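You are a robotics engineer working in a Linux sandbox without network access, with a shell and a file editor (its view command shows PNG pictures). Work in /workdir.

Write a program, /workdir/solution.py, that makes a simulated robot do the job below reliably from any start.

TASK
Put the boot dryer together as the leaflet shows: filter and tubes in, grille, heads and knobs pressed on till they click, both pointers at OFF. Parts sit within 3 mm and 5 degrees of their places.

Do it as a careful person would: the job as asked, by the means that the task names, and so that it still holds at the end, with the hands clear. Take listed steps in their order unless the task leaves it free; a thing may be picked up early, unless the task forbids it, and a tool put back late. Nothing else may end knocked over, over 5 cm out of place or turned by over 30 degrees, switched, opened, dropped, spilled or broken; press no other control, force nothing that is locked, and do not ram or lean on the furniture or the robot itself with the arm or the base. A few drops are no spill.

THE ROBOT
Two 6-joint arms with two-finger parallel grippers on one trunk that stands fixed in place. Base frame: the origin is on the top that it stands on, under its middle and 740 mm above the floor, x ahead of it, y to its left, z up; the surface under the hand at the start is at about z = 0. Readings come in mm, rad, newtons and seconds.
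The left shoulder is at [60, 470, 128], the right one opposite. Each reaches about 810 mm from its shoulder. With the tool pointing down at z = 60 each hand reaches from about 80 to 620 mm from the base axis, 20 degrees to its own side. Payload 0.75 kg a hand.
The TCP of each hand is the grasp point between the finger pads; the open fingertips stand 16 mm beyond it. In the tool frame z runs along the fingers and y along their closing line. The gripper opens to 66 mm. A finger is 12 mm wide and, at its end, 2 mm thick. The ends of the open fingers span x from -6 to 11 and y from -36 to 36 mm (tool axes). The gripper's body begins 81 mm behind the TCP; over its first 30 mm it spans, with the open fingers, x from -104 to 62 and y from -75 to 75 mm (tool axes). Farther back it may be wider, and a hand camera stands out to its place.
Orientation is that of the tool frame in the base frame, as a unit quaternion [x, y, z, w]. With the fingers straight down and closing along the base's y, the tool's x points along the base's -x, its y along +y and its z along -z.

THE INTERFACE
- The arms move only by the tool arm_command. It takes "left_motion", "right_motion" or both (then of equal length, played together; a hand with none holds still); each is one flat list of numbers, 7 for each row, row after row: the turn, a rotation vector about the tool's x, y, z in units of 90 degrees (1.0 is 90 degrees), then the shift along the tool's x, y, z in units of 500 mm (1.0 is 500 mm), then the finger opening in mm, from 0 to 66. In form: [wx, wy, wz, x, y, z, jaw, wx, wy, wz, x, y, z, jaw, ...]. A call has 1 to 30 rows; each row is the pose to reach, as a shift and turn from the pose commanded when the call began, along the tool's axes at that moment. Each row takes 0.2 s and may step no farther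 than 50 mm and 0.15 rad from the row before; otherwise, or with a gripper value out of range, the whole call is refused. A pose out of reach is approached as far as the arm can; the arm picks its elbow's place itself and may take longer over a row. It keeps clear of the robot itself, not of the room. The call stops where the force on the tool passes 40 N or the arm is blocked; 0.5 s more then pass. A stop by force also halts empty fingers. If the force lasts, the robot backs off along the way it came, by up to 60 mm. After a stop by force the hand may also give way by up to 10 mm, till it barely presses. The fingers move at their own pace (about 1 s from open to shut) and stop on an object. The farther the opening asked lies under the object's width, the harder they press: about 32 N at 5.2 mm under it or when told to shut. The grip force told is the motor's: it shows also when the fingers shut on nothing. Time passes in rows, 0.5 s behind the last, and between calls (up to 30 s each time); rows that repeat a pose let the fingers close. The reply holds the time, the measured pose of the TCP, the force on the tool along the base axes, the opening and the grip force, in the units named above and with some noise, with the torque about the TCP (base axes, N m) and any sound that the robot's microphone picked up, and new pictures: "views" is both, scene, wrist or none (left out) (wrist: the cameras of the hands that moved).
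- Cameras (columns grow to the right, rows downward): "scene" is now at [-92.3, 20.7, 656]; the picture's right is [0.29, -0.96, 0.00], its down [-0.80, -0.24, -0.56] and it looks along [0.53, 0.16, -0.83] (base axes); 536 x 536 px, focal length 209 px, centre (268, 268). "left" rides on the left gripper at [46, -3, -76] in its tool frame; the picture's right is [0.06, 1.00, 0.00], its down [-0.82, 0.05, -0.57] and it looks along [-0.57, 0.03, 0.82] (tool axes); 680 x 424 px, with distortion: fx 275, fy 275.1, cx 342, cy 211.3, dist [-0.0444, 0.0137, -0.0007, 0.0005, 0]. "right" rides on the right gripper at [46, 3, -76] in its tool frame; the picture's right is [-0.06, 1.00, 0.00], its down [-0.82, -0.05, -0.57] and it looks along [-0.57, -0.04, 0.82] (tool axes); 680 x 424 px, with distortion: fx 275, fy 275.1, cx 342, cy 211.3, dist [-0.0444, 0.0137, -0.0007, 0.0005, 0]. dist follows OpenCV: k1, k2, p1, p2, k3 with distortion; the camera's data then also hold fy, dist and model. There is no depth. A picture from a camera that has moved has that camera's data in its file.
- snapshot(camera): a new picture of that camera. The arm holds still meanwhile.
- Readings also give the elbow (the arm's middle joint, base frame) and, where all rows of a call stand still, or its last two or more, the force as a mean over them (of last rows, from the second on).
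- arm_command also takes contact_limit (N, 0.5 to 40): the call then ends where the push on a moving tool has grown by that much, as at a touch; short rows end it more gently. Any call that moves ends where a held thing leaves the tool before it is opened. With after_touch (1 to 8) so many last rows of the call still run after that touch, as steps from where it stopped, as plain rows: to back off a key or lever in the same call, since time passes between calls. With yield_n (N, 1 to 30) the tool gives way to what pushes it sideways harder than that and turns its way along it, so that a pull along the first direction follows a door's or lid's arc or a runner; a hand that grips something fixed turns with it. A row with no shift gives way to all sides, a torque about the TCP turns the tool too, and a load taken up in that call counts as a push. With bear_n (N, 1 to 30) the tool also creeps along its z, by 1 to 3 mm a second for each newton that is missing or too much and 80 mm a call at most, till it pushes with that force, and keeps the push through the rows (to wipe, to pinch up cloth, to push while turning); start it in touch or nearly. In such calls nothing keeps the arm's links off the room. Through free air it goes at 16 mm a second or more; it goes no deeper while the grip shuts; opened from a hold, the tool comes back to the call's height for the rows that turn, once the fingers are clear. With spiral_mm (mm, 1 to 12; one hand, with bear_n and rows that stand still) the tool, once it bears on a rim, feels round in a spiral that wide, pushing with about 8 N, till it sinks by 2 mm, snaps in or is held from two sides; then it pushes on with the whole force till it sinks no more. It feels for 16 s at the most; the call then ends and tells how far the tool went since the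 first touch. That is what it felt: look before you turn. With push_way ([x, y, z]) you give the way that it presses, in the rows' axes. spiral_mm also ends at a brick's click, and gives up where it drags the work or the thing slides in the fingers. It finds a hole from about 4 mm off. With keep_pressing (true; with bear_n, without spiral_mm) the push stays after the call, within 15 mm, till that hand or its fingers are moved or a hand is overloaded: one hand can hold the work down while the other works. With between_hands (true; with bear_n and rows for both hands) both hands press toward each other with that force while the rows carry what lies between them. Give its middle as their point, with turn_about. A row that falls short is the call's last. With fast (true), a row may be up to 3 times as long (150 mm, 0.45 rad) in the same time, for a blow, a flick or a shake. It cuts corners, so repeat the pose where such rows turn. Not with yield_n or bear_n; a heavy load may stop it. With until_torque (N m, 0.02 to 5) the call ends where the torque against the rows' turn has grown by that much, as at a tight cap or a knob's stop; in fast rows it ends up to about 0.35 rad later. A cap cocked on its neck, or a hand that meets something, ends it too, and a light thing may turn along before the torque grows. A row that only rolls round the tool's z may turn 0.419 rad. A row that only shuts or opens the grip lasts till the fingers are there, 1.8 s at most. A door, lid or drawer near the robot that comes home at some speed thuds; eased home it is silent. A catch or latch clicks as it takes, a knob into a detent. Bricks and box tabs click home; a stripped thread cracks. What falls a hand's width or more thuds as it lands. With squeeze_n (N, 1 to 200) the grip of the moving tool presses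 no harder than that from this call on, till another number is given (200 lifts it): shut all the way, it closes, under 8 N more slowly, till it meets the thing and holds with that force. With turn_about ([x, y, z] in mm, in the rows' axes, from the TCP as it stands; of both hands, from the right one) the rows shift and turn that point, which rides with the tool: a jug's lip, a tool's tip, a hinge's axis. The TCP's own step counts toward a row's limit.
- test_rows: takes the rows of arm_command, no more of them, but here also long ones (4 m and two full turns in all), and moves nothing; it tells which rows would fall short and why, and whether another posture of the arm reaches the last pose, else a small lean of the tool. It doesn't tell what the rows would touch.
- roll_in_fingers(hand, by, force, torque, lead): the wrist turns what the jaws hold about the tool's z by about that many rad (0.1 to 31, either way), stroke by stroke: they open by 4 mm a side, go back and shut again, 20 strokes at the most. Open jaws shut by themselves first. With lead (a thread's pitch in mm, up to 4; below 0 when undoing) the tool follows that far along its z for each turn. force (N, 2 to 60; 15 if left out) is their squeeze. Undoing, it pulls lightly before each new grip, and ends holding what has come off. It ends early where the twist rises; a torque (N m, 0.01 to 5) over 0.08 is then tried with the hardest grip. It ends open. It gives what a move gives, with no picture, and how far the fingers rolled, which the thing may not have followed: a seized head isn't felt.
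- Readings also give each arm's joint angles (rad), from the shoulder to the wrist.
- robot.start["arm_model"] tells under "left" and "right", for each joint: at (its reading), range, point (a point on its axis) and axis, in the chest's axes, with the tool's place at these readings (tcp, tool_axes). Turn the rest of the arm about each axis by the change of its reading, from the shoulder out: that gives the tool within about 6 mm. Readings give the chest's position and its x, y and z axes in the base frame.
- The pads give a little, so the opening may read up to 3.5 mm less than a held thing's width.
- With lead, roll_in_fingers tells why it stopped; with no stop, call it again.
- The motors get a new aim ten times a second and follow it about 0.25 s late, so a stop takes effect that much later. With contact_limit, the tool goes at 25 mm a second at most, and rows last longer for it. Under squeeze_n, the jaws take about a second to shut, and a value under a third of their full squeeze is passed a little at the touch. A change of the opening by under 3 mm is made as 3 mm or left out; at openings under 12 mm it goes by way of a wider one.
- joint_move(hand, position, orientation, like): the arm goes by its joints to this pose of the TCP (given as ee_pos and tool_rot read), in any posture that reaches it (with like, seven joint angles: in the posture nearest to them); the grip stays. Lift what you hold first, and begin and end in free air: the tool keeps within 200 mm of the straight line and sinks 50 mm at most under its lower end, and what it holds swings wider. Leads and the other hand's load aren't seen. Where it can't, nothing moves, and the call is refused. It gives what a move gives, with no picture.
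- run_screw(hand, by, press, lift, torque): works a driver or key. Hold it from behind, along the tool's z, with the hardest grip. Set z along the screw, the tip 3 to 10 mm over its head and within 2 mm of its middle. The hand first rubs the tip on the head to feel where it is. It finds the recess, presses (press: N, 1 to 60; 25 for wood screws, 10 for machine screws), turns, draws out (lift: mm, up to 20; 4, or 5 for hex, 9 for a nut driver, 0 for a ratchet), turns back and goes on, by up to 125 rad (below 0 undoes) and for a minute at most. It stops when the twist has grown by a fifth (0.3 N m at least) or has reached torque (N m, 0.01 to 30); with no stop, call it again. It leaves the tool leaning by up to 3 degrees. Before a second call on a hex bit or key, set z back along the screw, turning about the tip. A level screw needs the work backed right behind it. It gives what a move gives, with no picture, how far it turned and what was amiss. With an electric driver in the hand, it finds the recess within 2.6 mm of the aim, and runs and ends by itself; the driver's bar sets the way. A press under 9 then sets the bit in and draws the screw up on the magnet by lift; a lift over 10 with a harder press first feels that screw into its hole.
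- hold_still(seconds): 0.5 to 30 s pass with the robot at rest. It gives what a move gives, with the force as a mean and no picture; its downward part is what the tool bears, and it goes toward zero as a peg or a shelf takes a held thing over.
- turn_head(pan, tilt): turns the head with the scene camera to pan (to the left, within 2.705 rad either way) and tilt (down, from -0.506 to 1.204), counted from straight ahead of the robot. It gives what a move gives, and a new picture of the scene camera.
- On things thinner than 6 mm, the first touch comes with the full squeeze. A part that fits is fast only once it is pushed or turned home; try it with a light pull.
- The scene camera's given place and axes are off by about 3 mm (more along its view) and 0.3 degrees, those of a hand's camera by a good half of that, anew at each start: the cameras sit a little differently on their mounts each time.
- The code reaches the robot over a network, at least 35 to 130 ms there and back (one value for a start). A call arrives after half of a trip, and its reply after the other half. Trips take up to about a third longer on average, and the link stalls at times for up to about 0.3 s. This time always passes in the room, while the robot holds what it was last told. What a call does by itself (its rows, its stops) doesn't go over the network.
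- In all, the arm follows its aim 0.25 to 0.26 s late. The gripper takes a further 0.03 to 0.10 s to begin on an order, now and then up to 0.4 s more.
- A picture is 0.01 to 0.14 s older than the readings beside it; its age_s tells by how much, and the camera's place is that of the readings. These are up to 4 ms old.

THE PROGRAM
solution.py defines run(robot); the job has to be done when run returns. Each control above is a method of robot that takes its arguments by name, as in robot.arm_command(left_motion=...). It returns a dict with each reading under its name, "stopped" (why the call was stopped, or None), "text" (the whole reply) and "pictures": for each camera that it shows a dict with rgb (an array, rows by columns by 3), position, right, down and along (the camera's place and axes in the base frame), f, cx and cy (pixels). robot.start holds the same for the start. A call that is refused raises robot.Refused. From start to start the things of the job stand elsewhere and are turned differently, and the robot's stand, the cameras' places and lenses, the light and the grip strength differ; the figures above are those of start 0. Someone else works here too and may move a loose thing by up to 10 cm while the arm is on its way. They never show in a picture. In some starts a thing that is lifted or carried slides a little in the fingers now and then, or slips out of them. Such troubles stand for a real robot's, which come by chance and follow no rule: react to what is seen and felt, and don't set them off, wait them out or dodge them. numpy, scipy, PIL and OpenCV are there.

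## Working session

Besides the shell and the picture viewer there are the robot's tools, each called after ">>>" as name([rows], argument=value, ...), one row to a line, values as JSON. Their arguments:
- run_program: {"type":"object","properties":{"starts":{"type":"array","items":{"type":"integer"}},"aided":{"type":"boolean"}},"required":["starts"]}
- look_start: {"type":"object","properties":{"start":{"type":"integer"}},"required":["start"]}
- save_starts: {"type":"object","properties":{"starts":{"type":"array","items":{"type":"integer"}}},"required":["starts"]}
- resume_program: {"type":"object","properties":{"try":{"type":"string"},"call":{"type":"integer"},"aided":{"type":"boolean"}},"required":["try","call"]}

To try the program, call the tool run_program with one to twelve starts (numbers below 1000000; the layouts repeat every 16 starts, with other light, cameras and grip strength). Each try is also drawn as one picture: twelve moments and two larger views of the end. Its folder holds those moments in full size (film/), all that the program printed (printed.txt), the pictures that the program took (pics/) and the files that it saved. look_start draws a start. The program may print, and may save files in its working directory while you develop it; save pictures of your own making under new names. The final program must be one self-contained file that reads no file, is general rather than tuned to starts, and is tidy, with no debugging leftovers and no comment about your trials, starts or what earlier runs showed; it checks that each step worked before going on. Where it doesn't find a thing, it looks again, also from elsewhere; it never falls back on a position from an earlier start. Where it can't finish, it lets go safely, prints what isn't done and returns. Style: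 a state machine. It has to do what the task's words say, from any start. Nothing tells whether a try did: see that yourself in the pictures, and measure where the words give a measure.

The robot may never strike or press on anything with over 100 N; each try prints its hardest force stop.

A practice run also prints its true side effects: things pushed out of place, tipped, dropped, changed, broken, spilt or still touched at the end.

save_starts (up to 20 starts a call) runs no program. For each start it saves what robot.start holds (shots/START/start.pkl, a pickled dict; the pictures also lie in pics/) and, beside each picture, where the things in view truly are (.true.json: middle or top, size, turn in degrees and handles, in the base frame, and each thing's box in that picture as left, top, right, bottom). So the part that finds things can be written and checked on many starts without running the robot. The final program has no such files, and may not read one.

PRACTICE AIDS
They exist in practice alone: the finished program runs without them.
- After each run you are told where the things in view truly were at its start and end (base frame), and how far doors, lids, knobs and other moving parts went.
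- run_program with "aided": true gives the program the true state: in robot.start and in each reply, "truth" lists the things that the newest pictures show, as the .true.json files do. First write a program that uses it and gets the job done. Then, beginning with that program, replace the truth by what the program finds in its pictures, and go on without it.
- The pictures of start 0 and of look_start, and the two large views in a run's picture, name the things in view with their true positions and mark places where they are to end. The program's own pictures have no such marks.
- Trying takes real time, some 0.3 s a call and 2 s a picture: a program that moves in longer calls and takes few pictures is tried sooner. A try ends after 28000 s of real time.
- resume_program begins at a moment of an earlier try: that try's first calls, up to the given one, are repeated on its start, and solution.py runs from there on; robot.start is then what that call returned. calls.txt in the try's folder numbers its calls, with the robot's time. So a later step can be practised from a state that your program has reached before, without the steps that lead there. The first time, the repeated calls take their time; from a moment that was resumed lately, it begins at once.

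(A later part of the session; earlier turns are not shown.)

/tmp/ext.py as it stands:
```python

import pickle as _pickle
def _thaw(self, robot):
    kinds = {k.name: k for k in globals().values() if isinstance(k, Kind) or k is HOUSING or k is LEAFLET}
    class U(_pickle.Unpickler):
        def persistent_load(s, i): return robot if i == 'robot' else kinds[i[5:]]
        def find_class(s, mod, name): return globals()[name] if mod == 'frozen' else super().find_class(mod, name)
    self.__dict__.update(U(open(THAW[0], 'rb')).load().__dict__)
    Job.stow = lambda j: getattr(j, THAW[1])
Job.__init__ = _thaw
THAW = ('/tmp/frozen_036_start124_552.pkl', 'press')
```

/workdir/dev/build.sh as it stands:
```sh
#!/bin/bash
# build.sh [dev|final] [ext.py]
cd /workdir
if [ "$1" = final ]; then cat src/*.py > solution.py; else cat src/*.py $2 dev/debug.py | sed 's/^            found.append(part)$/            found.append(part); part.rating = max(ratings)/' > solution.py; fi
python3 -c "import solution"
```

```bash
cd /workdir && diff -r src /tmp/src_v25 && dev/build.sh final && python3 dev/lint.py && cp solution.py /tmp/final_v4.py && wc solution.py && sed -n 1,420p solution.py
```

```text
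[]
  2259  13152 111937 solution.py
"""Puts the boot dryer together in the leaflet's order, guided by the head camera and the two hand cameras.

Lengths are in mm and angles in rad. A pose is a 4x4 matrix; a twist is a shift followed by a rotation vector.
"""
import contextlib
import copy
import itertools
import math
import re
from dataclasses import dataclass

import cv2
import numpy as np
from scipy.spatial.transform import Rotation

DEG = math.pi / 180
UP = np.array([0.0, 0.0, 1.0])


# ---------------------------------------------------------------- poses

def make_pose(rotation=None, position=None):
    pose = np.eye(4)
    if rotation is not None:
        pose[:3, :3] = rotation
    if position is not None:
        pose[:3, 3] = position
    return pose


def shift(x=0.0, y=0.0, z=0.0):
    return make_pose(position=(x, y, z))


def spin(axis, angle):
    """Poses that turn about the axis 0, 1 or 2; the angle may be an array."""
    angle = np.asarray(angle, float)
    pose = np.broadcast_to(np.eye(4), angle.shape + (4, 4)).copy()
    i, j = (axis + 1) % 3, (axis + 2) % 3
    pose[..., i, i] = pose[..., j, j] = np.cos(angle)
    pose[..., j, i] = np.sin(angle)
    pose[..., i, j] = -np.sin(angle)
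    return pose


inverse = np.linalg.inv


def from_twist(twist):
    return make_pose(cv2.Rodrigues(np.array(twist[3:], float))[0], twist[:3])


def to_twist(pose):
    return np.r_[pose[:3, 3], Rotation.from_matrix(pose[:3, :3]).as_rotvec()]


def apply(pose, points):
    return np.asarray(points) @ pose[:3, :3].T + pose[:3, 3]


def moved(pose, offset):
    result = pose.copy()
    result[..., :3, 3] += offset
    return result


def unit(vectors):
    return vectors / np.maximum(np.linalg.norm(vectors, axis=-1, keepdims=True), 1e-9)


def wrap(angle):
    return (angle + math.pi) % (2 * math.pi) - math.pi


def heading(pose):
    return math.atan2(pose[1, 0], pose[0, 0])


def lean(pose):
    return math.acos(min(1.0, max(-1.0, pose[2, 2])))


def grid(*axes):
    return np.stack(np.meshgrid(*axes, indexing="ij"), -1).reshape(-1, len(axes)).astype(float)


def spread(*sigmas):
    return np.diag(np.square(sigmas))


def carried_over(covariance, frame):
    """The covariance of a twist, given in a frame, as it reads in the frame's parent."""
    adjoint = np.kron(np.eye(2), frame[:3, :3])
    adjoint[:3, 3:] = np.cross(frame[:3, 3], frame[:3, :3].T).T
    return adjoint @ covariance @ adjoint.T


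# ---------------------------------------------------------------- arm kinematics

class Kinematics:
    """One six-joint arm. Every method also takes stacks of joint vectors or poses."""

    LOW = np.array([-2.9, -1.65, 0.48, -2.3, 0.3, -2.85])
    HIGH = np.array([2.9, 1.13, 2.8, 2.3, 2.1, 2.85])

    def __init__(self, model, chest):
        points = np.array(model["point"]) + chest
        self.shoulder = points[1]
        self.sense = float(np.sign(model["axis"][0][2]))
        upper = points[3] - points[1]
        self.upper = np.linalg.norm(upper)
        self.fore = np.linalg.norm(points[5] - points[3])
        self.hand = np.linalg.norm(np.array(model["tcp"]) + chest - points[5])
        waist = self.sense * model["at"][0]
        self.crank = math.atan2(upper @ (math.cos(waist), math.sin(waist), 0), upper[2]) - model["at"][1]

    def frames(self, q):
        """The frames at the elbow, the wrist and the tool."""
        q = np.asarray(q)
        elbow = (shift(*self.shoulder) @ spin(2, self.sense * q[..., 0]) @ spin(1, q[..., 1] + self.crank)
                 @ shift(z=self.upper) @ spin(1, q[..., 2] - self.crank))
        wrist = elbow @ shift(z=self.fore) @ spin(2, self.sense * q[..., 3]) @ spin(1, q[..., 4])
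        return elbow, wrist, wrist @ shift(z=self.hand) @ spin(2, self.sense * q[..., 5])

    def forward(self, q):
        return self.frames(q)[2]

    def solve(self, pose):
        """The joint angles for a tool pose; out of reach, the elbow comes out straight."""
        reach = pose[..., :3, 3] - self.hand * pose[..., :3, 2] - self.shoulder
        cosine = ((reach ** 2).sum(-1) - self.upper ** 2 - self.fore ** 2) / (2 * self.upper * self.fore)
        bend = np.arccos(np.clip(cosine, -1, 1))
        waist = np.arctan2(reach[..., 1], reach[..., 0])
        pitch = (np.arctan2(np.hypot(reach[..., 0], reach[..., 1]), reach[..., 2])
                 - np.arctan2(self.fore * np.sin(bend), self.upper + self.fore * np.cos(bend)))
        rest = spin(1, -pitch - bend) @ spin(2, -waist) @ pose
        return np.stack([self.sense * waist, pitch - self.crank, bend + self.crank,
                         self.sense * np.arctan2(rest[..., 1, 2], rest[..., 0, 2]),
                         np.arccos(np.clip(rest[..., 2, 2], -1, 1)),
                         self.sense * np.arctan2(rest[..., 2, 1], -rest[..., 2, 0])], -1)

    def margin(self, q):
        """How far a posture is from the joints' limits and from having its wrist over the waist, where solve flips."""
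        ahead = self.upper * np.sin(q[..., 1] + self.crank) + self.fore * np.sin(q[..., 1] + q[..., 2])
        return np.minimum(np.minimum(q - self.LOW, self.HIGH - q).min(-1), (ahead - 60) / 150)

    def gravity(self, q):
        """The relative load of the arm's weight on the shoulder, the elbow and the first two wrist joints."""
        elbow, wrist, tool = self.frames(q)
        hand = np.cross(tool[:3, 2], -UP)
        at_elbow = np.cross(wrist[:3, 3] - elbow[:3, 3], -UP) @ elbow[:3, 1] / self.fore
        at_shoulder = np.hypot(*(wrist[:2, 3] - self.shoulder[:2])) / 400
        return np.array([at_shoulder, at_elbow, self.sense * hand @ elbow[:3, 2], hand @ wrist[:3, 1]])


# ---------------------------------------------------------------- the things of the job

@dataclass(frozen=True)
class Kind:
    """A round part. Its profile lists the corners (radius, z) of its outer wall from the bottom up.

    The marks are further circles (radius, z) that tell its ends apart. The grips are heights for the fingertips.
    A part that sinks deeper than they can follow is let go proud of its seat. Steepest is the most, in degrees,
    that the hand may lean to put it in. A tube stands loosely in its collar.
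    """
    name: str
    colour: str
    profile: tuple
    grips: tuple
    marks: tuple = ()
    bore: float = 0.0
    steepest: float = 90.0
    tube: bool = False
    clicks: bool = False
    pointer: bool = False
    proud: float = 0.0

    @property
    def radius(self):
        return max(radius for radius, _ in self.profile)

    @property
    def height(self):
        return self.profile[-1][1]

    @property
    def belly(self):
        """The heights between which the part is widest."""
        return [z for radius, z in self.profile if radius == self.radius]

    @property
    def solids(self):
        """The upright cylinders (x, y, radius, bottom, top) that fill the part."""
        return [(0.0, 0.0, min(below, above), bottom, top)
                for (below, bottom), (above, top) in zip(self.profile, self.profile[1:]) if top > bottom]

    @property
    def middle(self):
        return shift(z=self.height / 2)

    @property
    def flip(self):
        """The turn that sets the part on its head."""
        return shift(z=self.height) @ spin(0, math.pi)

    def edges(self, eye):
        pieces = [circle(0, 0, radius, z) for radius, z in self.profile]
        pieces += [flanks(*solid, eye) for solid in self.solids]
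        if self.bore:
            pieces.append(circle(0, 0, self.bore, self.height))
        return np.vstack(pieces)


class Marked:
    """A kind of part with its marks among its edges, unless the eye sees them edge-on."""

    def __init__(self, kind):
        self.kind, self.solids = kind, kind.solids

    def edges(self, eye):
        marks = [circle(0, 0, radius, z) for radius, z in self.kind.marks if abs(unit(eye - z * UP)[2]) > 0.25]
        return np.vstack([self.kind.edges(eye)] + marks)


def circle(x, y, radius, z, count=64):
    """Edge samples of a level circle. A row holds a point, its tangent and the way to the brighter side, if known."""
    angle = np.linspace(0, 2 * math.pi, count, endpoint=False)
    out = np.c_[np.cos(angle), np.sin(angle), np.zeros(count)]
    return np.c_[out * radius + (x, y, z), np.cross(UP, out), np.zeros((count, 3))]


def line(start, end, spacing, normal=(0, 0, 0)):
    """Edge samples between two points. With the normal of a surface, its brighter side lies to the left."""
    points = np.linspace(start, end, 1 + round(np.linalg.norm(end - start) / spacing))[1:-1]
    tangent = unit(end - start)
    return np.c_[points, np.tile([*tangent, *np.cross(normal, tangent)], (len(points), 1))]


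def flanks(x, y, radius, bottom, top, eye, dark=False):
    """Edge samples of the two lines that outline an upright cylinder from the eye."""
    bearing = math.atan2(eye[1] - y, eye[0] - x)
    opening = math.acos(min(1.0, radius / max(math.hypot(eye[0] - x, eye[1] - y), 1e-6)))
    heights = np.arange(bottom + 2, top - 1, 2.0 if top - bottom < 60 else 3.0) if opening > 0.5 else []
    rows = []
    for angle in (bearing - opening, bearing + opening):
        c, s = math.cos(angle), math.sin(angle)
        rows += [(x + radius * c, y + radius * s, z, 0, 0, 1, c * dark, s * dark, 0) for z in heights]
    return np.reshape(rows, (-1, 9))


def capped(tube, head):
    """The kind of part that a tube is once its head has clicked on. It is held by the head."""
    seat = tube.belly[1]
    profile = tube.profile[:4] + tuple((radius, seat + z) for radius, z in head.profile)
    return Kind(f"{tube.name} with its head", f"white and {head.colour}", profile, (seat + head.grips[0],), tube=True)


KNOB = ((16, 0), (16, 19.3), (14.8, 20.5))
FILTER = Kind("air filter", "blue", ((19.6, 0), (21, 1.5), (21, 20.5), (19.6, 22)), (10,), steepest=45, proud=5)
GRILLE = Kind("filter grille", "black", ((29, 0), (29, 27)), (7,),
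              ((26.6, 0), (22.2, 27), (18.2, 27), (15.3, 27)), steepest=45, clicks=True)
HEAT_KNOB = Kind("heat knob", "red", KNOB, (5,), ((4.8, 0),), steepest=45, clicks=True, pointer=True)
TIMER_KNOB = Kind("timer knob", "white", KNOB, (5,), ((4.8, 0),), steepest=45, clicks=True, pointer=True)
GLOVE_TUBE = Kind("glove tube", "white",
                  ((12.8, 0), (12.8, 20.5), (15.5, 20.5), (15.5, 94.4), (11.5, 94.4), (11.5, 108.5), (10.3, 110)),
                  (50, 68), bore=9, tube=True)
BOOT_TUBE = Kind("boot tube", "white",
                 ((17.3, 0), (17.3, 20.5), (20, 20.5), (20, 149.2), (16, 149.2), (16, 163.5), (14.8, 165)),
                 (100, 122), bore=13.6, tube=True)
GLOVE_HEAD = Kind("glove head", "teal", ((21, 0), (21, 46)), (14,), ((13.2, 0),), clicks=True)
BOOT_HEAD = Kind("boot head", "orange", ((27, 0), (27, 50)), (16,), ((17.7, 0),), clicks=True)
CAPPED = {GLOVE_TUBE: capped(GLOVE_TUBE, GLOVE_HEAD), BOOT_TUBE: capped(BOOT_TUBE, BOOT_HEAD)}


class Housing:
    """The dryer's base. Its x runs to the right and its y to the back, where the pointers' OFF lies."""
    name = "dryer base"
    LOW, HIGH = np.array([-160.0, -92.0, 0.0]), np.array([160.0, 88.0, 66.0])
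    DECK, ROUNDING = 66.0, 8.0
    COLLARS = ((-60, 43, 22.5, 18.5, 88), (60, 43, 22.5, 18.5, 88), (-124, 3, 18, 14, 88), (124, 3, 18, 14, 88),
               (0, -38, 25, 22.5, 78))
    SHAFTS = [(-68, -48, 3, 66, 81), (68, -48, 3, 66, 81)]
    solids = [(x, y, outer, 66.0, top) for x, y, outer, _, top in COLLARS]

    def hides(self, points, eye):
        """Which of the points lie in the box or behind it."""
        with np.errstate(divide="ignore", invalid="ignore"):
            ends = np.sort([(self.LOW - points) / (eye - points), (self.HIGH - points) / (eye - points)], 0)
        return np.maximum(ends[0].max(-1), 0.02) <= np.minimum(ends[1].min(-1), 1)

    def skyline(self, eye):
        """Edge samples where the deck's rounded borders curve away from the eye."""
        low, high = self.LOW + self.ROUNDING, self.HIGH - self.ROUNDING
        corners = np.array([(low[0], low[1], high[2]), (high[0], low[1], high[2]), high, (low[0], high[1], high[2])])
        for start, end in zip(corners, np.roll(corners, -1, 0)):
            out = np.cross(unit(end - start), UP)
            back, rise = (start - eye) @ out, (eye - start)[2]
            slope = math.atan2(rise, back) - math.asin(self.ROUNDING / max(math.hypot(back, rise), self.ROUNDING))
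            if 0 < slope < 76 * DEG:
                offset = self.ROUNDING * (math.sin(slope) * out + math.cos(slope) * UP)
                yield line(start + offset, end + offset, 7)

    def edges(self, eye):
        pieces = list(self.skyline(eye))
        for x, y, *_ in self.SHAFTS:
            tick = np.array([(-1.4, 16.6, 0), (1.4, 16.6, 0), (1.4, 22.3, 0), (-1.4, 22.3, 0)]) + (x, y, self.DECK)
            pieces += [line(start, end, 0.9, UP) for start, end in zip(tick, np.roll(tick, -1, 0))]
        for x, y, outer, inner, top in self.COLLARS:
            rim, foot, mouth = circle(x, y, outer, top, 48), circle(x, y, outer, self.DECK, 48), \
                circle(x, y, inner, top, 48)
            out = np.cross(rim[:, 3:6], UP)
            rim[:, 6:], foot[:, 6:], mouth[:, 6:] = UP, -UP, out
            near = (unit(eye - rim[:, :3]) * out).sum(1) > 0.12
            dark_inside = ((unit(eye - mouth[:, :3]) * out).sum(1) < -0.12) | (top > 80)
            pieces += [rim[near], foot[near], mouth[dark_inside], flanks(x, y, outer, self.DECK, top, eye, dark=True)]
        return np.vstack(pieces)


class Leaflet:
    """The leaflet's stand: a sheet that leans back along y from its lower edge, with props behind it."""
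    name = "leaflet"
    HALF_WIDTH, DEPTH, HEIGHT, SLANT = 210.0, 193.0, 265.0, 30 * DEG
    solids = []

    def sheet(self, across, up):
        """Points of the sheet, by their distances from its middle line and from its lower edge."""
        return np.array([(x, way * math.sin(self.SLANT), way * math.cos(self.SLANT)) for x in across for way in up])

    def distance(self, points):
        half = np.array([self.HALF_WIDTH, self.DEPTH / 2, self.HEIGHT / 2])
        before = points[..., 2] * math.sin(self.SLANT) - points[..., 1] * math.cos(self.SLANT)
        return np.maximum(before, box_distance(np.abs(points - half * (0, 1, 1)) - half))


HOUSING, LEAFLET = Housing(), Leaflet()


@dataclass(eq=False)
class Thing:
    kind: object
    pose: np.ndarray
    aimed: bool = False
    inspected: bool = False


# ---------------------------------------------------------------- pictures

FINGER_OUTLINE = np.array([[10.5, -0.3, 17.5], [10.5, 3, 17.5], [22.5, 28, -39], [25, 28, -46], [25, 90, -46],
                           [-24, 90, -62], [-22, 0.8, -60], [-2, -0.3, 12]])
GLARE = 230


class View:
    """A picture with its lens. Its pose is the camera's: x to the right, y down, z along the view."""

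    def __init__(self, picture):
        self.rgb = cv2.GaussianBlur(np.asarray(picture["rgb"], np.float32), (0, 0), 0.6)
        self.size = np.array(self.rgb.shape[1::-1])
        self.focal = np.array([picture["f"], picture.get("fy", picture["f"])])
        self.centre = np.array([picture["cx"], picture["cy"]])
        self.lens = np.array(picture.get("dist", np.zeros(5)))
        axes = Rotation.from_matrix(np.array([picture["right"], picture["down"], picture["along"]]).T)
        self.pose = make_pose(axes.as_matrix(), picture["position"])
        self.covered = np.zeros(self.rgb.shape[:2], np.uint8)
        self.blockers = []

    def pixels(self, points):
        """Projects points that are given in the camera's frame."""
        flat = np.clip(points[..., :2] / np.maximum(points[..., 2:], 1.0), -4, 4)
        x, y = flat[..., 0], flat[..., 1]
        k1, k2, p1, p2 = self.lens[:4]
        square = np.minimum(x * x + y * y, 2.5)
        radial = 1 + k1 * square + k2 * square ** 2
        bent = np.stack([x * radial + 2 * p1 * x * y + p2 * (square + 2 * x * x),
                         y * radial + 2 * p2 * x * y + p1 * (square + 2 * y * y)], -1)
        return bent * self.focal + self.centre

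    def project(self, points):
        return self.pixels(apply(inverse(self.pose), points))

    def cover_fingers(self, mount, gap):
        for side in (-1, 1):
            outline = (FINGER_OUTLINE + (0, gap / 2, 0)) * (1, side, 1)
            dense = np.vstack([np.linspace(a, b, 8) for a, b in zip(outline, np.roll(outline, -1, 0))])
            cv2.fillPoly(self.covered, [np.round(self.pixels(apply(inverse(mount), dense))).astype(np.int32)], 1)
        self.covered = cv2.dilate(self.covered, np.ones((9, 9), np.uint8))

    def hull(self, points):
        """A mask of the pixels that the convex hull of the points fills."""
        local = apply(inverse(self.pose), points)
        mask = np.zeros_like(self.covered)
        if (local[:, 2] > 20).sum() > 2:
            cv2.fillConvexPoly(mask, cv2.convexHull(np.round(self.pixels(local[local[:, 2] > 20])).astype(np.int32)), 1)
        return mask

    def lookup(self, image, pixels):
        index = np.clip(np.round(pixels).astype(int), 0, self.size - 1)
        return image[index[..., 1], index[..., 0]]

    def sample(self, image, pixels):
        grid = pixels.reshape(len(pixels), -1, 2).astype(np.float32)
        values = cv2.remap(image, grid[..., 0], grid[..., 1], cv2.INTER_LINEAR, borderMode=cv2.BORDER_REPLICATE)
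        return values.reshape(pixels.shape[:-1] + image.shape[2:])

    def shows(self, pixels):
        inside = ((pixels > 3) & (pixels < self.size - 4)).all(-1)
        return inside & (self.lookup(self.covered, pixels) == 0)


def hidden_by(solids, points, eye, growth):
    """Which points lie behind one of the upright cylinders (x, y, radius, bottom, top), seen from the eye."""
    ray = eye - points
    rise = np.where(np.abs(ray[:, 2]) < 1e-6, 1e-6, ray[:, 2])
    run = np.maximum((ray[:, :2] ** 2).sum(1), 1e-9)
    hidden = np.zeros(len(points), bool)
    for x, y, radius, bottom, top in solids:
        ends = np.sort([(bottom - growth - points[:, 2]) / rise, (top + growth - points[:, 2]) / rise], 0)
        offset = points[:, :2] - (x, y)
        first, last = np.maximum(ends[0], 0), np.minimum(ends[1], 1)
        share = np.clip(-(offset * ray[:, :2]).sum(1) / run, first, np.maximum(first, last))
```

>>> run_program(starts=[521,522,523,524,525,526,527,528,529,530,531,532])

```text
start 521: the program ran to its end; ended at 991 s after 616 calls; force stops 0; side effects: none; picture: runs/068_start521/film.png
truly, at the start (base frame, mm): dryer base middle [427.0, 27.0, 44.0], turned -98.0 degrees; air filter middle [194.0, 76.0, 11.0], turned 176.0 degrees; boot tube middle [364.0, 387.0, 83.0], turned -152.0 degrees; boot tube middle [416.0, 240.0, 83.0], turned -72.0 degrees; glove tube middle [253.0, 294.0, 55.0], turned -70.0 degrees; glove tube middle [348.0, 282.0, 55.0], turned -71.0 degrees; filter grille middle [155.0, -18.0, 14.0], turned -79.0 degrees; heat knob middle [265.0, -21.0, 11.0], turned 128.0 degrees; timer knob middle [205.0, -139.0, 11.0], turned 139.0 degrees; boot head middle [142.0, 148.0, 25.0], turned -170.0 degrees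; boot head middle [168.0, 289.0, 25.0], turned 115.0 degrees; glove head middle [70.0, -222.0, 23.0], turned -59.0 degrees; glove head middle [273.0, 70.0, 23.0], turned -12.0 degrees; leaflet middle [662.0, 65.0, 133.0], turned -92.0 degrees
truly, at the end (base frame, mm): dryer base middle [427.0, 27.0, 44.0], turned -98.0 degrees; air filter middle [391.0, 32.0, 77.0], turned -162.0 degrees; boot tube middle [463.0, -39.0, 149.0], turned -71.0 degrees; boot tube middle [480.0, 80.0, 149.0], turned -72.0 degrees; glove tube middle [414.0, -96.0, 121.0], turned 171.0 degrees; glove tube middle [450.0, 149.0, 121.0], turned -117.0 degrees; filter grille middle [391.0, 32.0, 80.0], turned -45.0 degrees; heat knob middle [391.0, 101.0, 77.0], turned -100.0 degrees; timer knob middle [371.0, -33.0, 77.0], turned -99.0 degrees; boot head middle [463.0, -39.0, 240.0], turned 138.0 degrees; boot head middle [480.0, 81.0, 240.0], turned 28.0 degrees; glove head middle [414.0, -96.0, 184.0], turned -16.0 degrees; glove head middle [450.0, 149.0, 183.0], turned 9.0 degrees
approach: the boot head isn't where it was
The boot dryer is put together.

start 522: the program ran to its end; ended at 859 s after 570 calls; force stops 0; side effects: none; picture: runs/068_start522/film.png
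truly, at the start (base frame, mm): dryer base middle [361.0, 88.0, 44.0], turned -91.0 degrees; air filter middle [44.0, 193.0, 11.0], turned 8.0 degrees; boot tube middle [287.0, 490.0, 83.0], turned 126.0 degrees; boot tube middle [431.0, 310.0, 83.0], turned 124.0 degrees; glove tube middle [333.0, 415.0, 55.0], turned -91.0 degrees; glove tube middle [206.0, 264.0, 55.0], turned -89.0 degrees; filter grille middle [195.0, 85.0, 14.0], turned -93.0 degrees; heat knob middle [185.0, -43.0, 11.0], turned -52.0 degrees; timer knob middle [277.0, -158.0, 11.0], turned -28.0 degrees; boot head middle [107.0, 108.0, 25.0], turned -142.0 degrees; boot head middle [214.0, 357.0, 25.0], turned 176.0 degrees; glove head middle [245.0, -269.0, 23.0], turned -48.0 degrees; glove head middle [117.0, -21.0, 23.0], turned -156.0 degrees; leaflet middle [587.0, 140.0, 133.0], turned -92.0 degrees
truly, at the end (base frame, mm): dryer base middle [361.0, 88.0, 44.0], turned -91.0 degrees; boot tube middle [408.0, 146.0, 149.0], turned 71.0 degrees; boot tube middle [405.0, 27.0, 149.0], turned 92.0 degrees; glove tube middle [363.0, -37.0, 121.0], turned 137.0 degrees; glove tube middle [369.0, 212.0, 121.0], turned -69.0 degrees; filter grille middle [325.0, 89.0, 80.0], turned -88.0 degrees; heat knob middle [317.0, 157.0, 77.0], turned -91.0 degrees; timer knob middle [314.0, 21.0, 77.0], turned -91.0 degrees; boot head middle [408.0, 146.0, 240.0], turned -101.0 degrees; boot head middle [405.0, 27.0, 240.0], turned -95.0 degrees; glove head middle [363.0, -37.0, 183.0], turned -175.0 degrees; glove head middle [369.0, 212.0, 183.0], turned -116.0 degrees
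The boot dryer is put together.

start 523: the program ran to its end; ended at 880 s after 600 calls; force stops 0; side effects: none; picture: runs/068_start523/film.png
truly, at the start (base frame, mm): dryer base middle [435.0, 41.0, 44.0], turned -100.0 degrees; air filter middle [257.0, 196.0, 11.0], turned -16.0 degrees; boot tube middle [486.0, 402.0, 83.0], turned -114.0 degrees; boot tube middle [397.0, 272.0, 83.0], turned -14.0 degrees; glove tube middle [332.0, 343.0, 55.0], turned -9.0 degrees; glove tube middle [268.0, 310.0, 55.0], turned -44.0 degrees; filter grille middle [264.0, 108.0, 14.0], turned -76.0 degrees; heat knob middle [272.0, -133.0, 11.0], turned -27.0 degrees; timer knob middle [171.0, -140.0, 11.0], turned 95.0 degrees; boot head middle [164.0, 160.0, 25.0], turned -172.0 degrees; boot head middle [88.0, 272.0, 25.0], turned -77.0 degrees; glove head middle [127.0, -63.0, 23.0], turned -115.0 degrees; glove head middle [197.0, -31.0, 23.0], turned -84.0 degrees; leaflet middle [669.0, 61.0, 133.0], turned -89.0 degrees
truly, at the end (base frame, mm): dryer base middle [435.0, 41.0, 44.0], turned -100.0 degrees; boot tube middle [489.0, 93.0, 149.0], turned -142.0 degrees; boot tube middle [469.0, -26.0, 149.0], turned 62.0 degrees; glove tube middle [419.0, -82.0, 121.0], turned 50.0 degrees; glove tube middle [461.0, 162.0, 121.0], turned -74.0 degrees; filter grille middle [399.0, 47.0, 80.0], turned -67.0 degrees; heat knob middle [401.0, 116.0, 77.0], turned -102.0 degrees; timer knob middle [378.0, -18.0, 77.0], turned -99.0 degrees; boot head middle [469.0, -26.0, 240.0], turned 111.0 degrees; boot head middle [489.0, 93.0, 240.0], turned 62.0 degrees; glove head middle [419.0, -82.0, 183.0], turned -179.0 degrees; glove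 head middle [461.0, 162.0, 183.0], turned -39.0 degrees
The boot dryer is put together.

start 524: the program ran to its end; ended at 823 s after 570 calls; force stops 0; side effects: none; picture: runs/068_start524/film.png
truly, at the start (base frame, mm): dryer base middle [403.0, 96.0, 44.0], turned -95.0 degrees; air filter middle [240.0, 314.0, 11.0], turned -125.0 degrees; boot tube middle [353.0, 488.0, 83.0], turned 89.0 degrees; boot tube middle [363.0, 372.0, 83.0], turned 179.0 degrees; glove tube middle [249.0, 434.0, 55.0], turned 59.0 degrees; glove tube middle [395.0, 303.0, 55.0], turned -60.0 degrees; filter grille middle [221.0, 23.0, 14.0], turned -174.0 degrees; heat knob middle [254.0, -57.0, 11.0], turned -79.0 degrees; timer knob middle [201.0, -166.0, 11.0], turned -8.0 degrees; boot head middle [159.0, 192.0, 25.0], turned -106.0 degrees; boot head middle [165.0, 367.0, 25.0], turned 157.0 degrees; glove head middle [291.0, -165.0, 23.0], turned -143.0 degrees; glove head middle [118.0, -1.0, 23.0], turned 138.0 degrees
truly, at the end (base frame, mm): dryer base middle [403.0, 96.0, 44.0], turned -95.0 degrees; boot tube middle [453.0, 152.0, 149.0], turned 44.0 degrees; boot tube middle [443.0, 33.0, 149.0], turned 157.0 degrees; glove tube middle [418.0, 220.0, 121.0], turned -44.0 degrees; glove tube middle [397.0, -28.0, 121.0], turned 41.0 degrees; filter grille middle [367.0, 99.0, 80.0], turned -148.0 degrees; heat knob middle [363.0, 168.0, 77.0], turned -93.0 degrees; timer knob middle [352.0, 32.0, 77.0], turned -94.0 degrees; boot head middle [443.0, 33.0, 240.0], turned 29.0 degrees; boot head middle [453.0, 152.0, 240.0], turned -47.0 degrees; glove head middle [397.0, -28.0, 183.0], turned -179.0 degrees; glove head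 middle [418.0, 220.0, 183.0], turned -172.0 degrees
The boot dryer is put together.

start 525: the program ran to its end; ended at 974 s after 644 calls; force stops 0; side effects: none; picture: runs/068_start525/film.png
truly, at the start (base frame, mm): dryer base middle [431.0, 14.0, 44.0], turned -89.0 degrees; air filter middle [199.0, 273.0, 11.0], turned -50.0 degrees; boot tube middle [429.0, 462.0, 83.0], turned -173.0 degrees; boot tube middle [422.0, 335.0, 83.0], turned -27.0 degrees; glove tube middle [291.0, 298.0, 55.0], turned -25.0 degrees; glove tube middle [455.0, 231.0, 55.0], turned -130.0 degrees; filter grille middle [181.0, 90.0, 14.0], turned -15.0 degrees; heat knob middle [216.0, -137.0, 11.0], turned 64.0 degrees; timer knob middle [285.0, -102.0, 11.0], turned -114.0 degrees; boot head middle [283.0, 102.0, 25.0], turned 77.0 degrees; boot head middle [221.0, 374.0, 25.0], turned -83.0 degrees; glove head middle [227.0, -246.0, 23.0], turned -126.0 degrees; glove head middle [285.0, -19.0, 23.0], turned -126.0 degrees; leaflet middle [664.0, -4.0, 133.0], turned -90.0 degrees
truly, at the end (base frame, mm): dryer base middle [431.0, 14.0, 44.0], turned -89.0 degrees; air filter middle [395.0, 14.0, 77.0], turned -114.0 degrees; boot tube middle [475.0, 75.0, 149.0], turned 149.0 degrees; boot tube middle [478.0, -44.0, 149.0], turned 53.0 degrees; glove tube middle [439.0, -109.0, 121.0], turned -154.0 degrees; glove tube middle [434.0, 138.0, 121.0], turned 118.0 degrees; filter grille middle [395.0, 14.0, 80.0], turned -31.0 degrees; heat knob middle [384.0, 81.0, 77.0], turned -89.0 degrees; timer knob middle [387.0, -55.0, 77.0], turned -89.0 degrees; boot head middle [478.0, -44.0, 240.0], turned 83.0 degrees; boot head middle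 [475.0, 75.0, 240.0], turned 151.0 degrees; glove head middle [439.0, -109.0, 183.0], turned -95.0 degrees; glove head middle [434.0, 138.0, 184.0], turned -142.0 degrees
The boot dryer is put together.

start 526: the program ran to its end; ended at 502 s after 379 calls; force stops 0; side effects: none; picture: runs/068_start526/film.png
truly, at the start (base frame, mm): dryer base middle [400.0, 113.0, 44.0], turned -91.0 degrees; air filter middle [146.0, 269.0, 11.0], turned -97.0 degrees; boot tube middle [339.0, 413.0, 83.0], turned 56.0 degrees; boot tube middle [449.0, 338.0, 83.0], turned 1.0 degrees; glove tube middle [271.0, 383.0, 55.0], turned 73.0 degrees; glove tube middle [227.0, 198.0, 55.0], turned 58.0 degrees; filter grille middle [256.0, 80.0, 14.0], turned 88.0 degrees; heat knob middle [98.0, -40.0, 11.0], turned 77.0 degrees; timer knob middle [165.0, -117.0, 11.0], turned -167.0 degrees; boot head middle [78.0, 184.0, 25.0], turned -8.0 degrees; boot head middle [35.0, 273.0, 25.0], turned -93.0 degrees; glove head middle [214.0, -53.0, 23.0], turned 14.0 degrees; glove head middle [124.0, 84.0, 23.0], turned -157.0 degrees
truly, at the end (base frame, mm): dryer base middle [400.0, 113.0, 44.0], turned -91.0 degrees; boot tube middle [339.0, 413.0, 83.0], turned 56.0 degrees; boot tube middle [449.0, 338.0, 83.0], turned 1.0 degrees; glove tube middle [271.0, 383.0, 55.0], turned 73.0 degrees; glove tube middle [227.0, 198.0, 55.0], turned 58.0 degrees; filter grille middle [364.0, 114.0, 80.0], turned 58.0 degrees; heat knob middle [355.0, 182.0, 77.0], turned -90.0 degrees; timer knob middle [298.0, 512.0, 11.0], turned -83.0 degrees; boot head middle [78.0, 184.0, 25.0], turned -8.0 degrees; boot head middle [35.0, 273.0, 25.0], turned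 -93.0 degrees; glove head middle [214.0, -53.0, 23.0], turned 14.0 degrees; glove head middle [124.0, 84.0, 23.0], turned -157.0 degrees
put_aside: there is no place for the timer knob
put_aside: there is no place for the timer knob
put_aside: there is no place for the timer knob
put_aside: there is no place for the timer knob
put_aside: there is no place for the timer knob
put_aside: there is no place for the timer knob
put_aside: there is no place for the timer knob
put_aside: there is no place for the timer knob
Not done: timer knob, glove tube, glove tube, boot tube, boot tube, glove head, glove head, boot head, boot head

start 527: the program ran to its end; ended at 1138 s after 667 calls; force stops 0; side effects: none; picture: runs/068_start527/film.png
truly, at the start (base frame, mm): dryer base middle [412.0, 18.0, 44.0], turned -90.0 degrees; air filter middle [317.0, 239.0, 11.0], turned -54.0 degrees; boot tube middle [469.0, 414.0, 83.0], turned -72.0 degrees; boot tube middle [470.0, 285.0, 83.0], turned 84.0 degrees; glove tube middle [310.0, 327.0, 55.0], turned 49.0 degrees; glove tube middle [408.0, 250.0, 55.0], turned -84.0 degrees; filter grille middle [261.0, 33.0, 14.0], turned -78.0 degrees; heat knob middle [122.0, 28.0, 11.0], turned 43.0 degrees; timer knob middle [187.0, -72.0, 11.0], turned 17.0 degrees; boot head middle [201.0, 144.0, 25.0], turned -74.0 degrees; boot head middle [73.0, 276.0, 25.0], turned -114.0 degrees; glove head middle [79.0, -169.0, 23.0], turned 164.0 degrees; glove head middle [263.0, -63.0, 23.0], turned -139.0 degrees; leaflet middle [652.0, 142.0, 133.0], turned -87.0 degrees
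truly, at the end (base frame, mm): dryer base middle [412.0, 18.0, 44.0], turned -90.0 degrees; air filter middle [375.0, 18.0, 77.0], turned 168.0 degrees; boot tube middle [457.0, -42.0, 149.0], turned 16.0 degrees; boot tube middle [457.0, 77.0, 149.0], turned 59.0 degrees; glove tube middle [416.0, -106.0, 121.0], turned -88.0 degrees; glove tube middle [417.0, 141.0, 121.0], turned -142.0 degrees; filter grille middle [376.0, 18.0, 80.0], turned -97.0 degrees; heat knob middle [366.0, 86.0, 77.0], turned -88.0 degrees; timer knob middle [366.0, -50.0, 77.0], turned -91.0 degrees; boot head middle [457.0, -42.0, 240.0], turned -127.0 degrees; boot head middle [457.0, 77.0, 240.0], turned 43.0 degrees; glove head middle [417.0, -106.0, 184.0], turned 121.0 degrees; glove head middle [417.0, 141.0, 183.0], turned -146.0 degrees
inspect: the timer knob isn't where it was
The boot dryer is put together.

start 528: the program ran to its end; ended at 930 s after 663 calls; force stops 0; side effects: none; picture: runs/068_start528/film.png
truly, at the start (base frame, mm): dryer base middle [438.0, 13.0, 44.0], turned -92.0 degrees; air filter middle [209.0, 228.0, 11.0], turned 125.0 degrees; boot tube middle [352.0, 393.0, 83.0], turned 51.0 degrees; boot tube middle [412.0, 269.0, 83.0], turned 98.0 degrees; glove tube middle [326.0, 319.0, 55.0], turned -92.0 degrees; glove tube middle [293.0, 238.0, 55.0], turned -90.0 degrees; filter grille middle [257.0, -7.0, 14.0], turned -120.0 degrees; heat knob middle [304.0, -85.0, 11.0], turned 12.0 degrees; timer knob middle [272.0, -186.0, 11.0], turned -135.0 degrees; boot head middle [211.0, 138.0, 25.0], turned -123.0 degrees; boot head middle [271.0, 396.0, 25.0], turned 120.0 degrees; glove head middle [86.0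, -184.0, 23.0], turned 52.0 degrees; glove head middle [125.0, -52.0, 23.0], turned 101.0 degrees; leaflet middle [655.0, 50.0, 133.0], turned -92.0 degrees
truly, at the end (base frame, mm): dryer base middle [438.0, 13.0, 44.0], turned -92.0 degrees; air filter middle [402.0, 15.0, 77.0], turned 92.0 degrees; boot tube middle [485.0, 71.0, 149.0], turned 17.0 degrees; boot tube middle [481.0, -49.0, 149.0], turned -165.0 degrees; glove tube middle [448.0, 136.0, 121.0], turned -168.0 degrees; glove tube middle [438.0, -111.0, 121.0], turned 136.0 degrees; filter grille middle [402.0, 14.0, 80.0], turned -140.0 degrees; heat knob middle [395.0, 83.0, 77.0], turned -92.0 degrees; timer knob middle [389.0, -53.0, 77.0], turned -92.0 degrees; boot head middle [481.0, -49.0, 240.0], turned -143.0 degrees; boot head middle [485.0, 71.0, 240.0], turned -164.0 degrees; glove head middle [438.0, -111.0, 183.0], turned 8.0 degrees; glove head middle [449.0, 136.0, 184.0], turned 142.0 degrees
The boot dryer is put together.

start 529: the program ran to its end; ended at 853 s after 558 calls; force stops 0; side effects: none; picture: runs/068_start529/film.png
truly, at the start (base frame, mm): dryer base middle [260.0, 55.0, 44.0], turned -135.0 degrees; air filter middle [266.0, 369.0, 11.0], turned -117.0 degrees; boot tube middle [366.0, 536.0, 83.0], turned 61.0 degrees; boot tube middle [461.0, 244.0, 83.0], turned 43.0 degrees; glove tube middle [417.0, 341.0, 55.0], turned 66.0 degrees; glove tube middle [365.0, 308.0, 55.0], turned -159.0 degrees; filter grille middle [114.0, 152.0, 14.0], turned -44.0 degrees; heat knob middle [-31.0, 212.0, 11.0], turned -61.0 degrees; timer knob middle [-78.0, 147.0, 11.0], turned -2.0 degrees; boot head middle [185.0, 308.0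, 25.0], turned -52.0 degrees; boot head middle [246.0, 496.0, 25.0], turned -4.0 degrees; glove head middle [-59.0, -147.0, 23.0], turned 107.0 degrees; glove head middle [51.0, 252.0, 23.0], turned 26.0 degrees; leaflet middle [531.0, -461.0, 133.0], turned 45.0 degrees
truly, at the end (base frame, mm): dryer base middle [260.0, 55.0, 44.0], turned -135.0 degrees; air filter middle [235.0, 81.0, 77.0], turned -60.0 degrees; boot tube middle [250.0, -19.0, 149.0], turned -12.0 degrees; boot tube middle [335.0, 66.0, 149.0], turned 15.0 degrees; glove tube middle [352.0, 140.0, 121.0], turned 37.0 degrees; glove tube middle [176.0, -36.0, 121.0], turned 127.0 degrees; filter grille middle [235.0, 81.0, 80.0], turned -22.0 degrees; heat knob middle [276.0, 136.0, 77.0], turned -137.0 degrees; timer knob middle [180.0, 40.0, 77.0], turned -135.0 degrees; boot head middle [336.0, 65.0, 241.0], turned -175.0 degrees; boot head middle [250.0, -19.0, 240.0], turned 149.0 degrees; glove head middle [176.0, -36.0, 184.0], turned 44.0 degrees; glove head middle [352.0, 139.0, 184.0], turned 166.0 degrees; leaflet middle [531.0, -461.0, 133.0], turned 45.0 degrees
The boot dryer is put together.

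start 530: the program ran to its end; ended at 905 s after 590 calls; force stops 0; side effects: none; picture: runs/068_start530/film.png
truly, at the start (base frame, mm): dryer base middle [441.0, 57.0, 44.0], turned -86.0 degrees; air filter middle [182.0, 279.0, 11.0], turned 13.0 degrees; boot tube middle [374.0, 430.0, 83.0], turned -67.0 degrees; boot tube middle [498.0, 292.0, 83.0], turned -99.0 degrees; glove tube middle [363.0, 337.0, 55.0], turned -31.0 degrees; glove tube middle [412.0, 275.0, 55.0], turned -64.0 degrees; filter grille middle [123.0, 61.0, 14.0], turned 107.0 degrees; heat knob middle [287.0, -127.0, 11.0], turned 146.0 degrees; timer knob middle [143.0, -41.0, 11.0], turned 176.0 degrees; boot head middle [287.0, 102.0, 25.0], turned -26.0 degrees; boot head middle [249.0, 402.0, 25.0], turned 57.0 degrees; glove head middle [261.0, -199.0, 23.0], turned 70.0 degrees; glove head middle [246.0, 25.0, 23.0], turned 88.0 degrees; leaflet middle [670.0, 43.0, 133.0], turned -89.0 degrees
truly, at the end (base frame, mm): dryer base middle [441.0, 57.0, 44.0], turned -86.0 degrees; boot tube middle [482.0, 120.0, 149.0], turned -94.0 degrees; boot tube middle [490.0, 1.0, 149.0], turned -21.0 degrees; glove tube middle [455.0, -66.0, 121.0], turned -152.0 degrees; glove tube middle [437.0, 182.0, 121.0], turned -73.0 degrees; filter grille middle [405.0, 55.0, 80.0], turned 141.0 degrees; heat knob middle [390.0, 122.0, 77.0], turned -88.0 degrees; timer knob middle [400.0, -14.0, 77.0], turned -87.0 degrees; boot head middle [490.0, 1.0, 240.0], turned -4.0 degrees; boot head middle [482.0, 120.0, 240.0], turned -65.0 degrees; glove head middle [455.0, -66.0, 183.0], turned -171.0 degrees; glove head middle [437.0, 182.0, 183.0], turned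 132.0 degrees
The boot dryer is put together.

start 531: the program ran to its end; ended at 953 s after 600 calls; force stops 0; side effects: none; picture: runs/068_start531/film.png
truly, at the start (base frame, mm): dryer base middle [409.0, 42.0, 44.0], turned -90.0 degrees; air filter middle [273.0, 184.0, 11.0], turned 108.0 degrees; boot tube middle [197.0, 471.0, 83.0], turned -168.0 degrees; boot tube middle [403.0, 245.0, 83.0], turned -102.0 degrees; glove tube middle [293.0, 434.0, 55.0], turned 82.0 degrees; glove tube middle [366.0, 322.0, 55.0], turned -41.0 degrees; filter grille middle [257.0, 58.0, 14.0], turned 30.0 degrees; heat knob middle [254.0, -43.0, 11.0], turned -75.0 degrees; timer knob middle [202.0, -159.0, 11.0], turned -122.0 degrees; boot head middle [155.0, 211.0, 25.0], turned -72.0 degrees; boot head middle [254.0, 303.0, 25.0], turned -47.0 degrees; glove head middle [172.0, -240.0, 23.0], turned -52.0 degrees; glove head middle [160.0, 13.0, 23.0], turned -77.0 degrees; leaflet middle [641.0, 123.0, 133.0], turned -96.0 degrees
truly, at the end (base frame, mm): dryer base middle [409.0, 42.0, 44.0], turned -90.0 degrees; air filter middle [373.0, 43.0, 77.0], turned 91.0 degrees; boot tube middle [453.0, 103.0, 149.0], turned 15.0 degrees; boot tube middle [454.0, -18.0, 149.0], turned -4.0 degrees; glove tube middle [413.0, 167.0, 121.0], turned 44.0 degrees; glove tube middle [415.0, -82.0, 121.0], turned 39.0 degrees; filter grille middle [373.0, 42.0, 80.0], turned 26.0 degrees; heat knob middle [362.0, 110.0, 77.0], turned -88.0 degrees; timer knob middle [363.0, -26.0, 77.0], turned -89.0 degrees; boot head middle [454.0, -18.0, 240.0], turned -115.0 degrees; boot head middle [453.0, 103.0, 241.0], turned -161.0 degrees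; glove head middle [415.0, -82.0, 183.0], turned 51.0 degrees; glove head middle [413.0, 166.0, 183.0], turned -48.0 degrees
The boot dryer is put together.

start 532: the program ran to its end; ended at 952 s after 642 calls; force stops 0; side effects: none; picture: runs/068_start532/film.png
truly, at the start (base frame, mm): dryer base middle [432.0, 11.0, 44.0], turned -84.0 degrees; air filter middle [133.0, 246.0, 11.0], turned 25.0 degrees; boot tube middle [294.0, 461.0, 83.0], turned 109.0 degrees; boot tube middle [522.0, 313.0, 83.0], turned 80.0 degrees; glove tube middle [364.0, 336.0, 55.0], turned 16.0 degrees; glove tube middle [287.0, 258.0, 55.0], turned -5.0 degrees; filter grille middle [180.0, 57.0, 14.0], turned -147.0 degrees; heat knob middle [230.0, -156.0, 11.0], turned -29.0 degrees; timer knob middle [230.0, -260.0, 11.0], turned 176.0 degrees; boot head middle [279.0, 168.0, 25.0], turned -91.0 degrees; boot head middle [217.0, 318.0, 25.0], turned 156.0 degrees; glove head middle [49.0, -157.0, 23.0], turned -119.0 degrees; glove head middle [227.0, -31.0, 23.0], turned 169.0 degrees; leaflet middle [658.0, -47.0, 133.0], turned -89.0 degrees
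truly, at the end (base frame, mm): dryer base middle [432.0, 11.0, 44.0], turned -84.0 degrees; air filter middle [396.0, 8.0, 77.0], turned -36.0 degrees; boot tube middle [483.0, -44.0, 149.0], turned 165.0 degrees; boot tube middle [471.0, 75.0, 149.0], turned 53.0 degrees; glove tube middle [449.0, -112.0, 121.0], turned 74.0 degrees; glove tube middle [424.0, 135.0, 121.0], turned 5.0 degrees; filter grille middle [396.0, 7.0, 80.0], turned -159.0 degrees; heat knob middle [379.0, 74.0, 77.0], turned -85.0 degrees; timer knob middle [393.0, -62.0, 77.0], turned -86.0 degrees; boot head middle [483.0, -44.0, 240.0], turned -94.0 degrees; boot head middle [471.0, 75.0, 240.0], turned 49.0 degrees; glove head middle [449.0, -112.0, 183.0], turned 72.0 degrees; glove head middle [424.0, 135.0, 183.0], turned -167.0 degrees
The boot dryer is put together.
```

View /workdir/runs/068_start526/film.png

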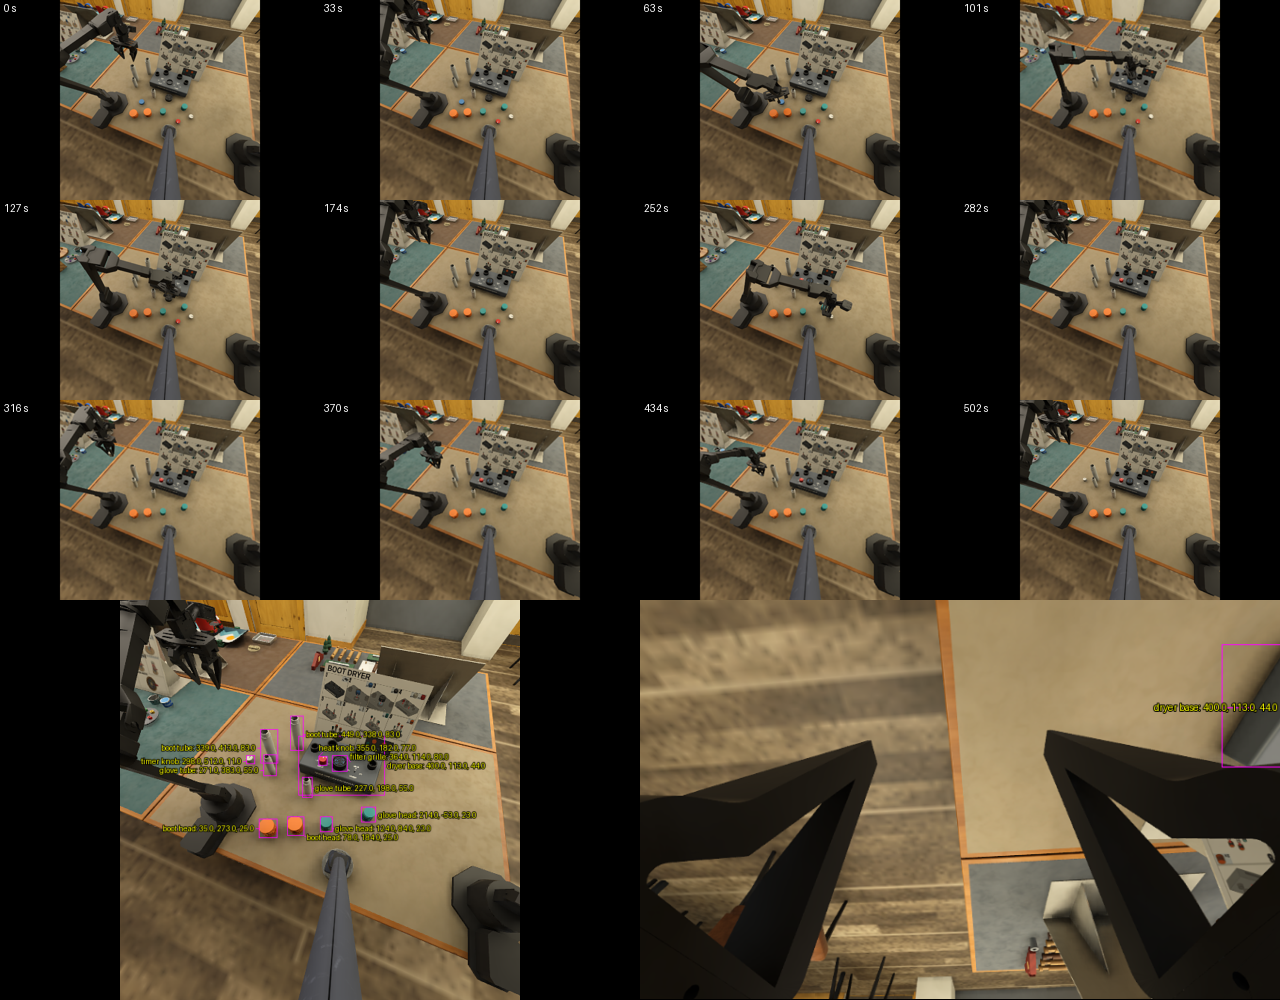

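```bash
cd /workdir && ls runs/068_start526; cat runs/068_start526/printed.txt; sed -n 125,379p runs/068_start526/calls.txt | cut -c1-150 | head -150
```

```text
calls.txt
film
film.png
pics
printed.txt
solution.py
put_aside: there is no place for the timer knob
put_aside: there is no place for the timer knob
put_aside: there is no place for the timer knob
put_aside: there is no place for the timer knob
put_aside: there is no place for the timer knob
put_aside: there is no place for the timer knob
put_aside: there is no place for the timer knob
put_aside: there is no place for the timer knob
Not done: timer knob, glove tube, glove tube, boot tube, boot tube, glove head, glove head, boot head, boot head
125 204.8 s arm_command
126 204.9 s snapshot
127 211.9 s arm_command
128 215.2 s arm_command
129 215.3 s snapshot
130 217.4 s arm_command
131 218.4 s arm_command
132 218.6 s snapshot
133 219.9 s arm_command
134 221.0 s arm_command
135 222.1 s arm_command
136 223.1 s arm_command
137 224.2 s arm_command
138 225.2 s arm_command
139 226.3 s arm_command
140 227.4 s arm_command
141 228.4 s arm_command
142 229.5 s arm_command
143 230.5 s arm_command
144 232.0 s arm_command
145 233.2 s arm_command
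146 235.1 s arm_command
147 235.3 s snapshot
148 240.5 s arm_command
149 240.6 s snapshot
150 248.3 s arm_command
151 251.4 s arm_command
152 251.5 s snapshot
153 251.8 s snapshot
154 253.1 s arm_command
155 254.8 s arm_command
156 254.9 s snapshot
157 255.3 s snapshot
158 256.6 s arm_command
159 256.7 s snapshot
160 257.9 s arm_command
161 259.0 s arm_command
162 260.2 s arm_command
163 261.3 s arm_command
164 262.4 s arm_command
165 263.4 s arm_command
166 264.7 s arm_command
167 266.2 s arm_command
168 266.3 s snapshot
169 268.1 s arm_command
170 269.6 s arm_command
171 276.2 s arm_command
172 279.7 s arm_command
173 279.9 s snapshot
174 280.6 s snapshot
175 281.4 s snapshot
176 282.2 s snapshot
177 282.9 s snapshot
178 283.6 s snapshot
179 284.4 s snapshot
180 286.1 s arm_command
181 287.2 s arm_command
182 288.3 s arm_command
183 289.3 s arm_command
184 290.4 s arm_command
185 291.4 s arm_command
186 292.5 s arm_command
187 293.6 s arm_command
188 294.6 s arm_command
189 295.7 s arm_command
190 296.8 s arm_command
191 297.8 s arm_command
192 298.9 s arm_command
193 299.9 s arm_command
194 301.0 s arm_command
195 302.1 s arm_command
196 303.1 s arm_command
197 304.2 s arm_command
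198 305.3 s arm_command
199 306.3 s arm_command
200 307.4 s arm_command
201 308.4 s arm_command
202 309.5 s arm_command
203 310.5 s arm_command
204 311.6 s arm_command
205 312.7 s arm_command
206 313.8 s arm_command
207 314.8 s arm_command
208 315.9 s arm_command
209 316.9 s arm_command
210 318.0 s arm_command
211 319.1 s arm_command
212 320.2 s arm_command
213 321.2 s arm_command
214 322.3 s arm_command
215 323.4 s arm_command
216 324.4 s arm_command
217 325.5 s arm_command
218 326.6 s arm_command
219 327.7 s arm_command
220 328.8 s arm_command
221 329.8 s arm_command
222 330.9 s arm_command
223 331.9 s arm_command
224 333.0 s arm_command
225 334.0 s arm_command
226 335.1 s arm_command
227 336.2 s arm_command
228 337.2 s arm_command
229 338.3 s arm_command
230 339.3 s arm_command
231 340.4 s arm_command
232 341.5 s arm_command
233 342.5 s arm_command
234 343.6 s arm_command
235 344.6 s arm_command
236 345.7 s arm_command
237 346.8 s arm_command
238 347.8 s arm_command
239 348.9 s arm_command
240 349.9 s arm_command
241 351.0 s arm_command
242 352.1 s arm_command
243 353.2 s arm_command
244 354.4 s arm_command
245 355.4 s arm_command
246 356.5 s arm_command
247 357.6 s arm_command
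248 358.6 s arm_command
249 359.7 s arm_command
250 360.7 s arm_command
251 361.8 s arm_command
252 362.9 s arm_command
253 363.9 s arm_command
254 365.0 s arm_command
255 366.1 s arm_command
256 367.1 s arm_command
257 368.2 s arm_command
258 369.2 s arm_command
259 370.3 s arm_command
260 371.4 s arm_command
261 372.4 s arm_command
262 373.5 s arm_command
263 374.6 s arm_command
264 375.6 s arm_command
265 376.7 s arm_command
266 377.7 s arm_command
267 378.8 s arm_command
268 379.9 s arm_command
269 380.9 s arm_command
270 382.0 s arm_command
271 383.0 s arm_command
272 384.1 s arm_command
273 385.1 s arm_command
274 386.2 s arm_command
```

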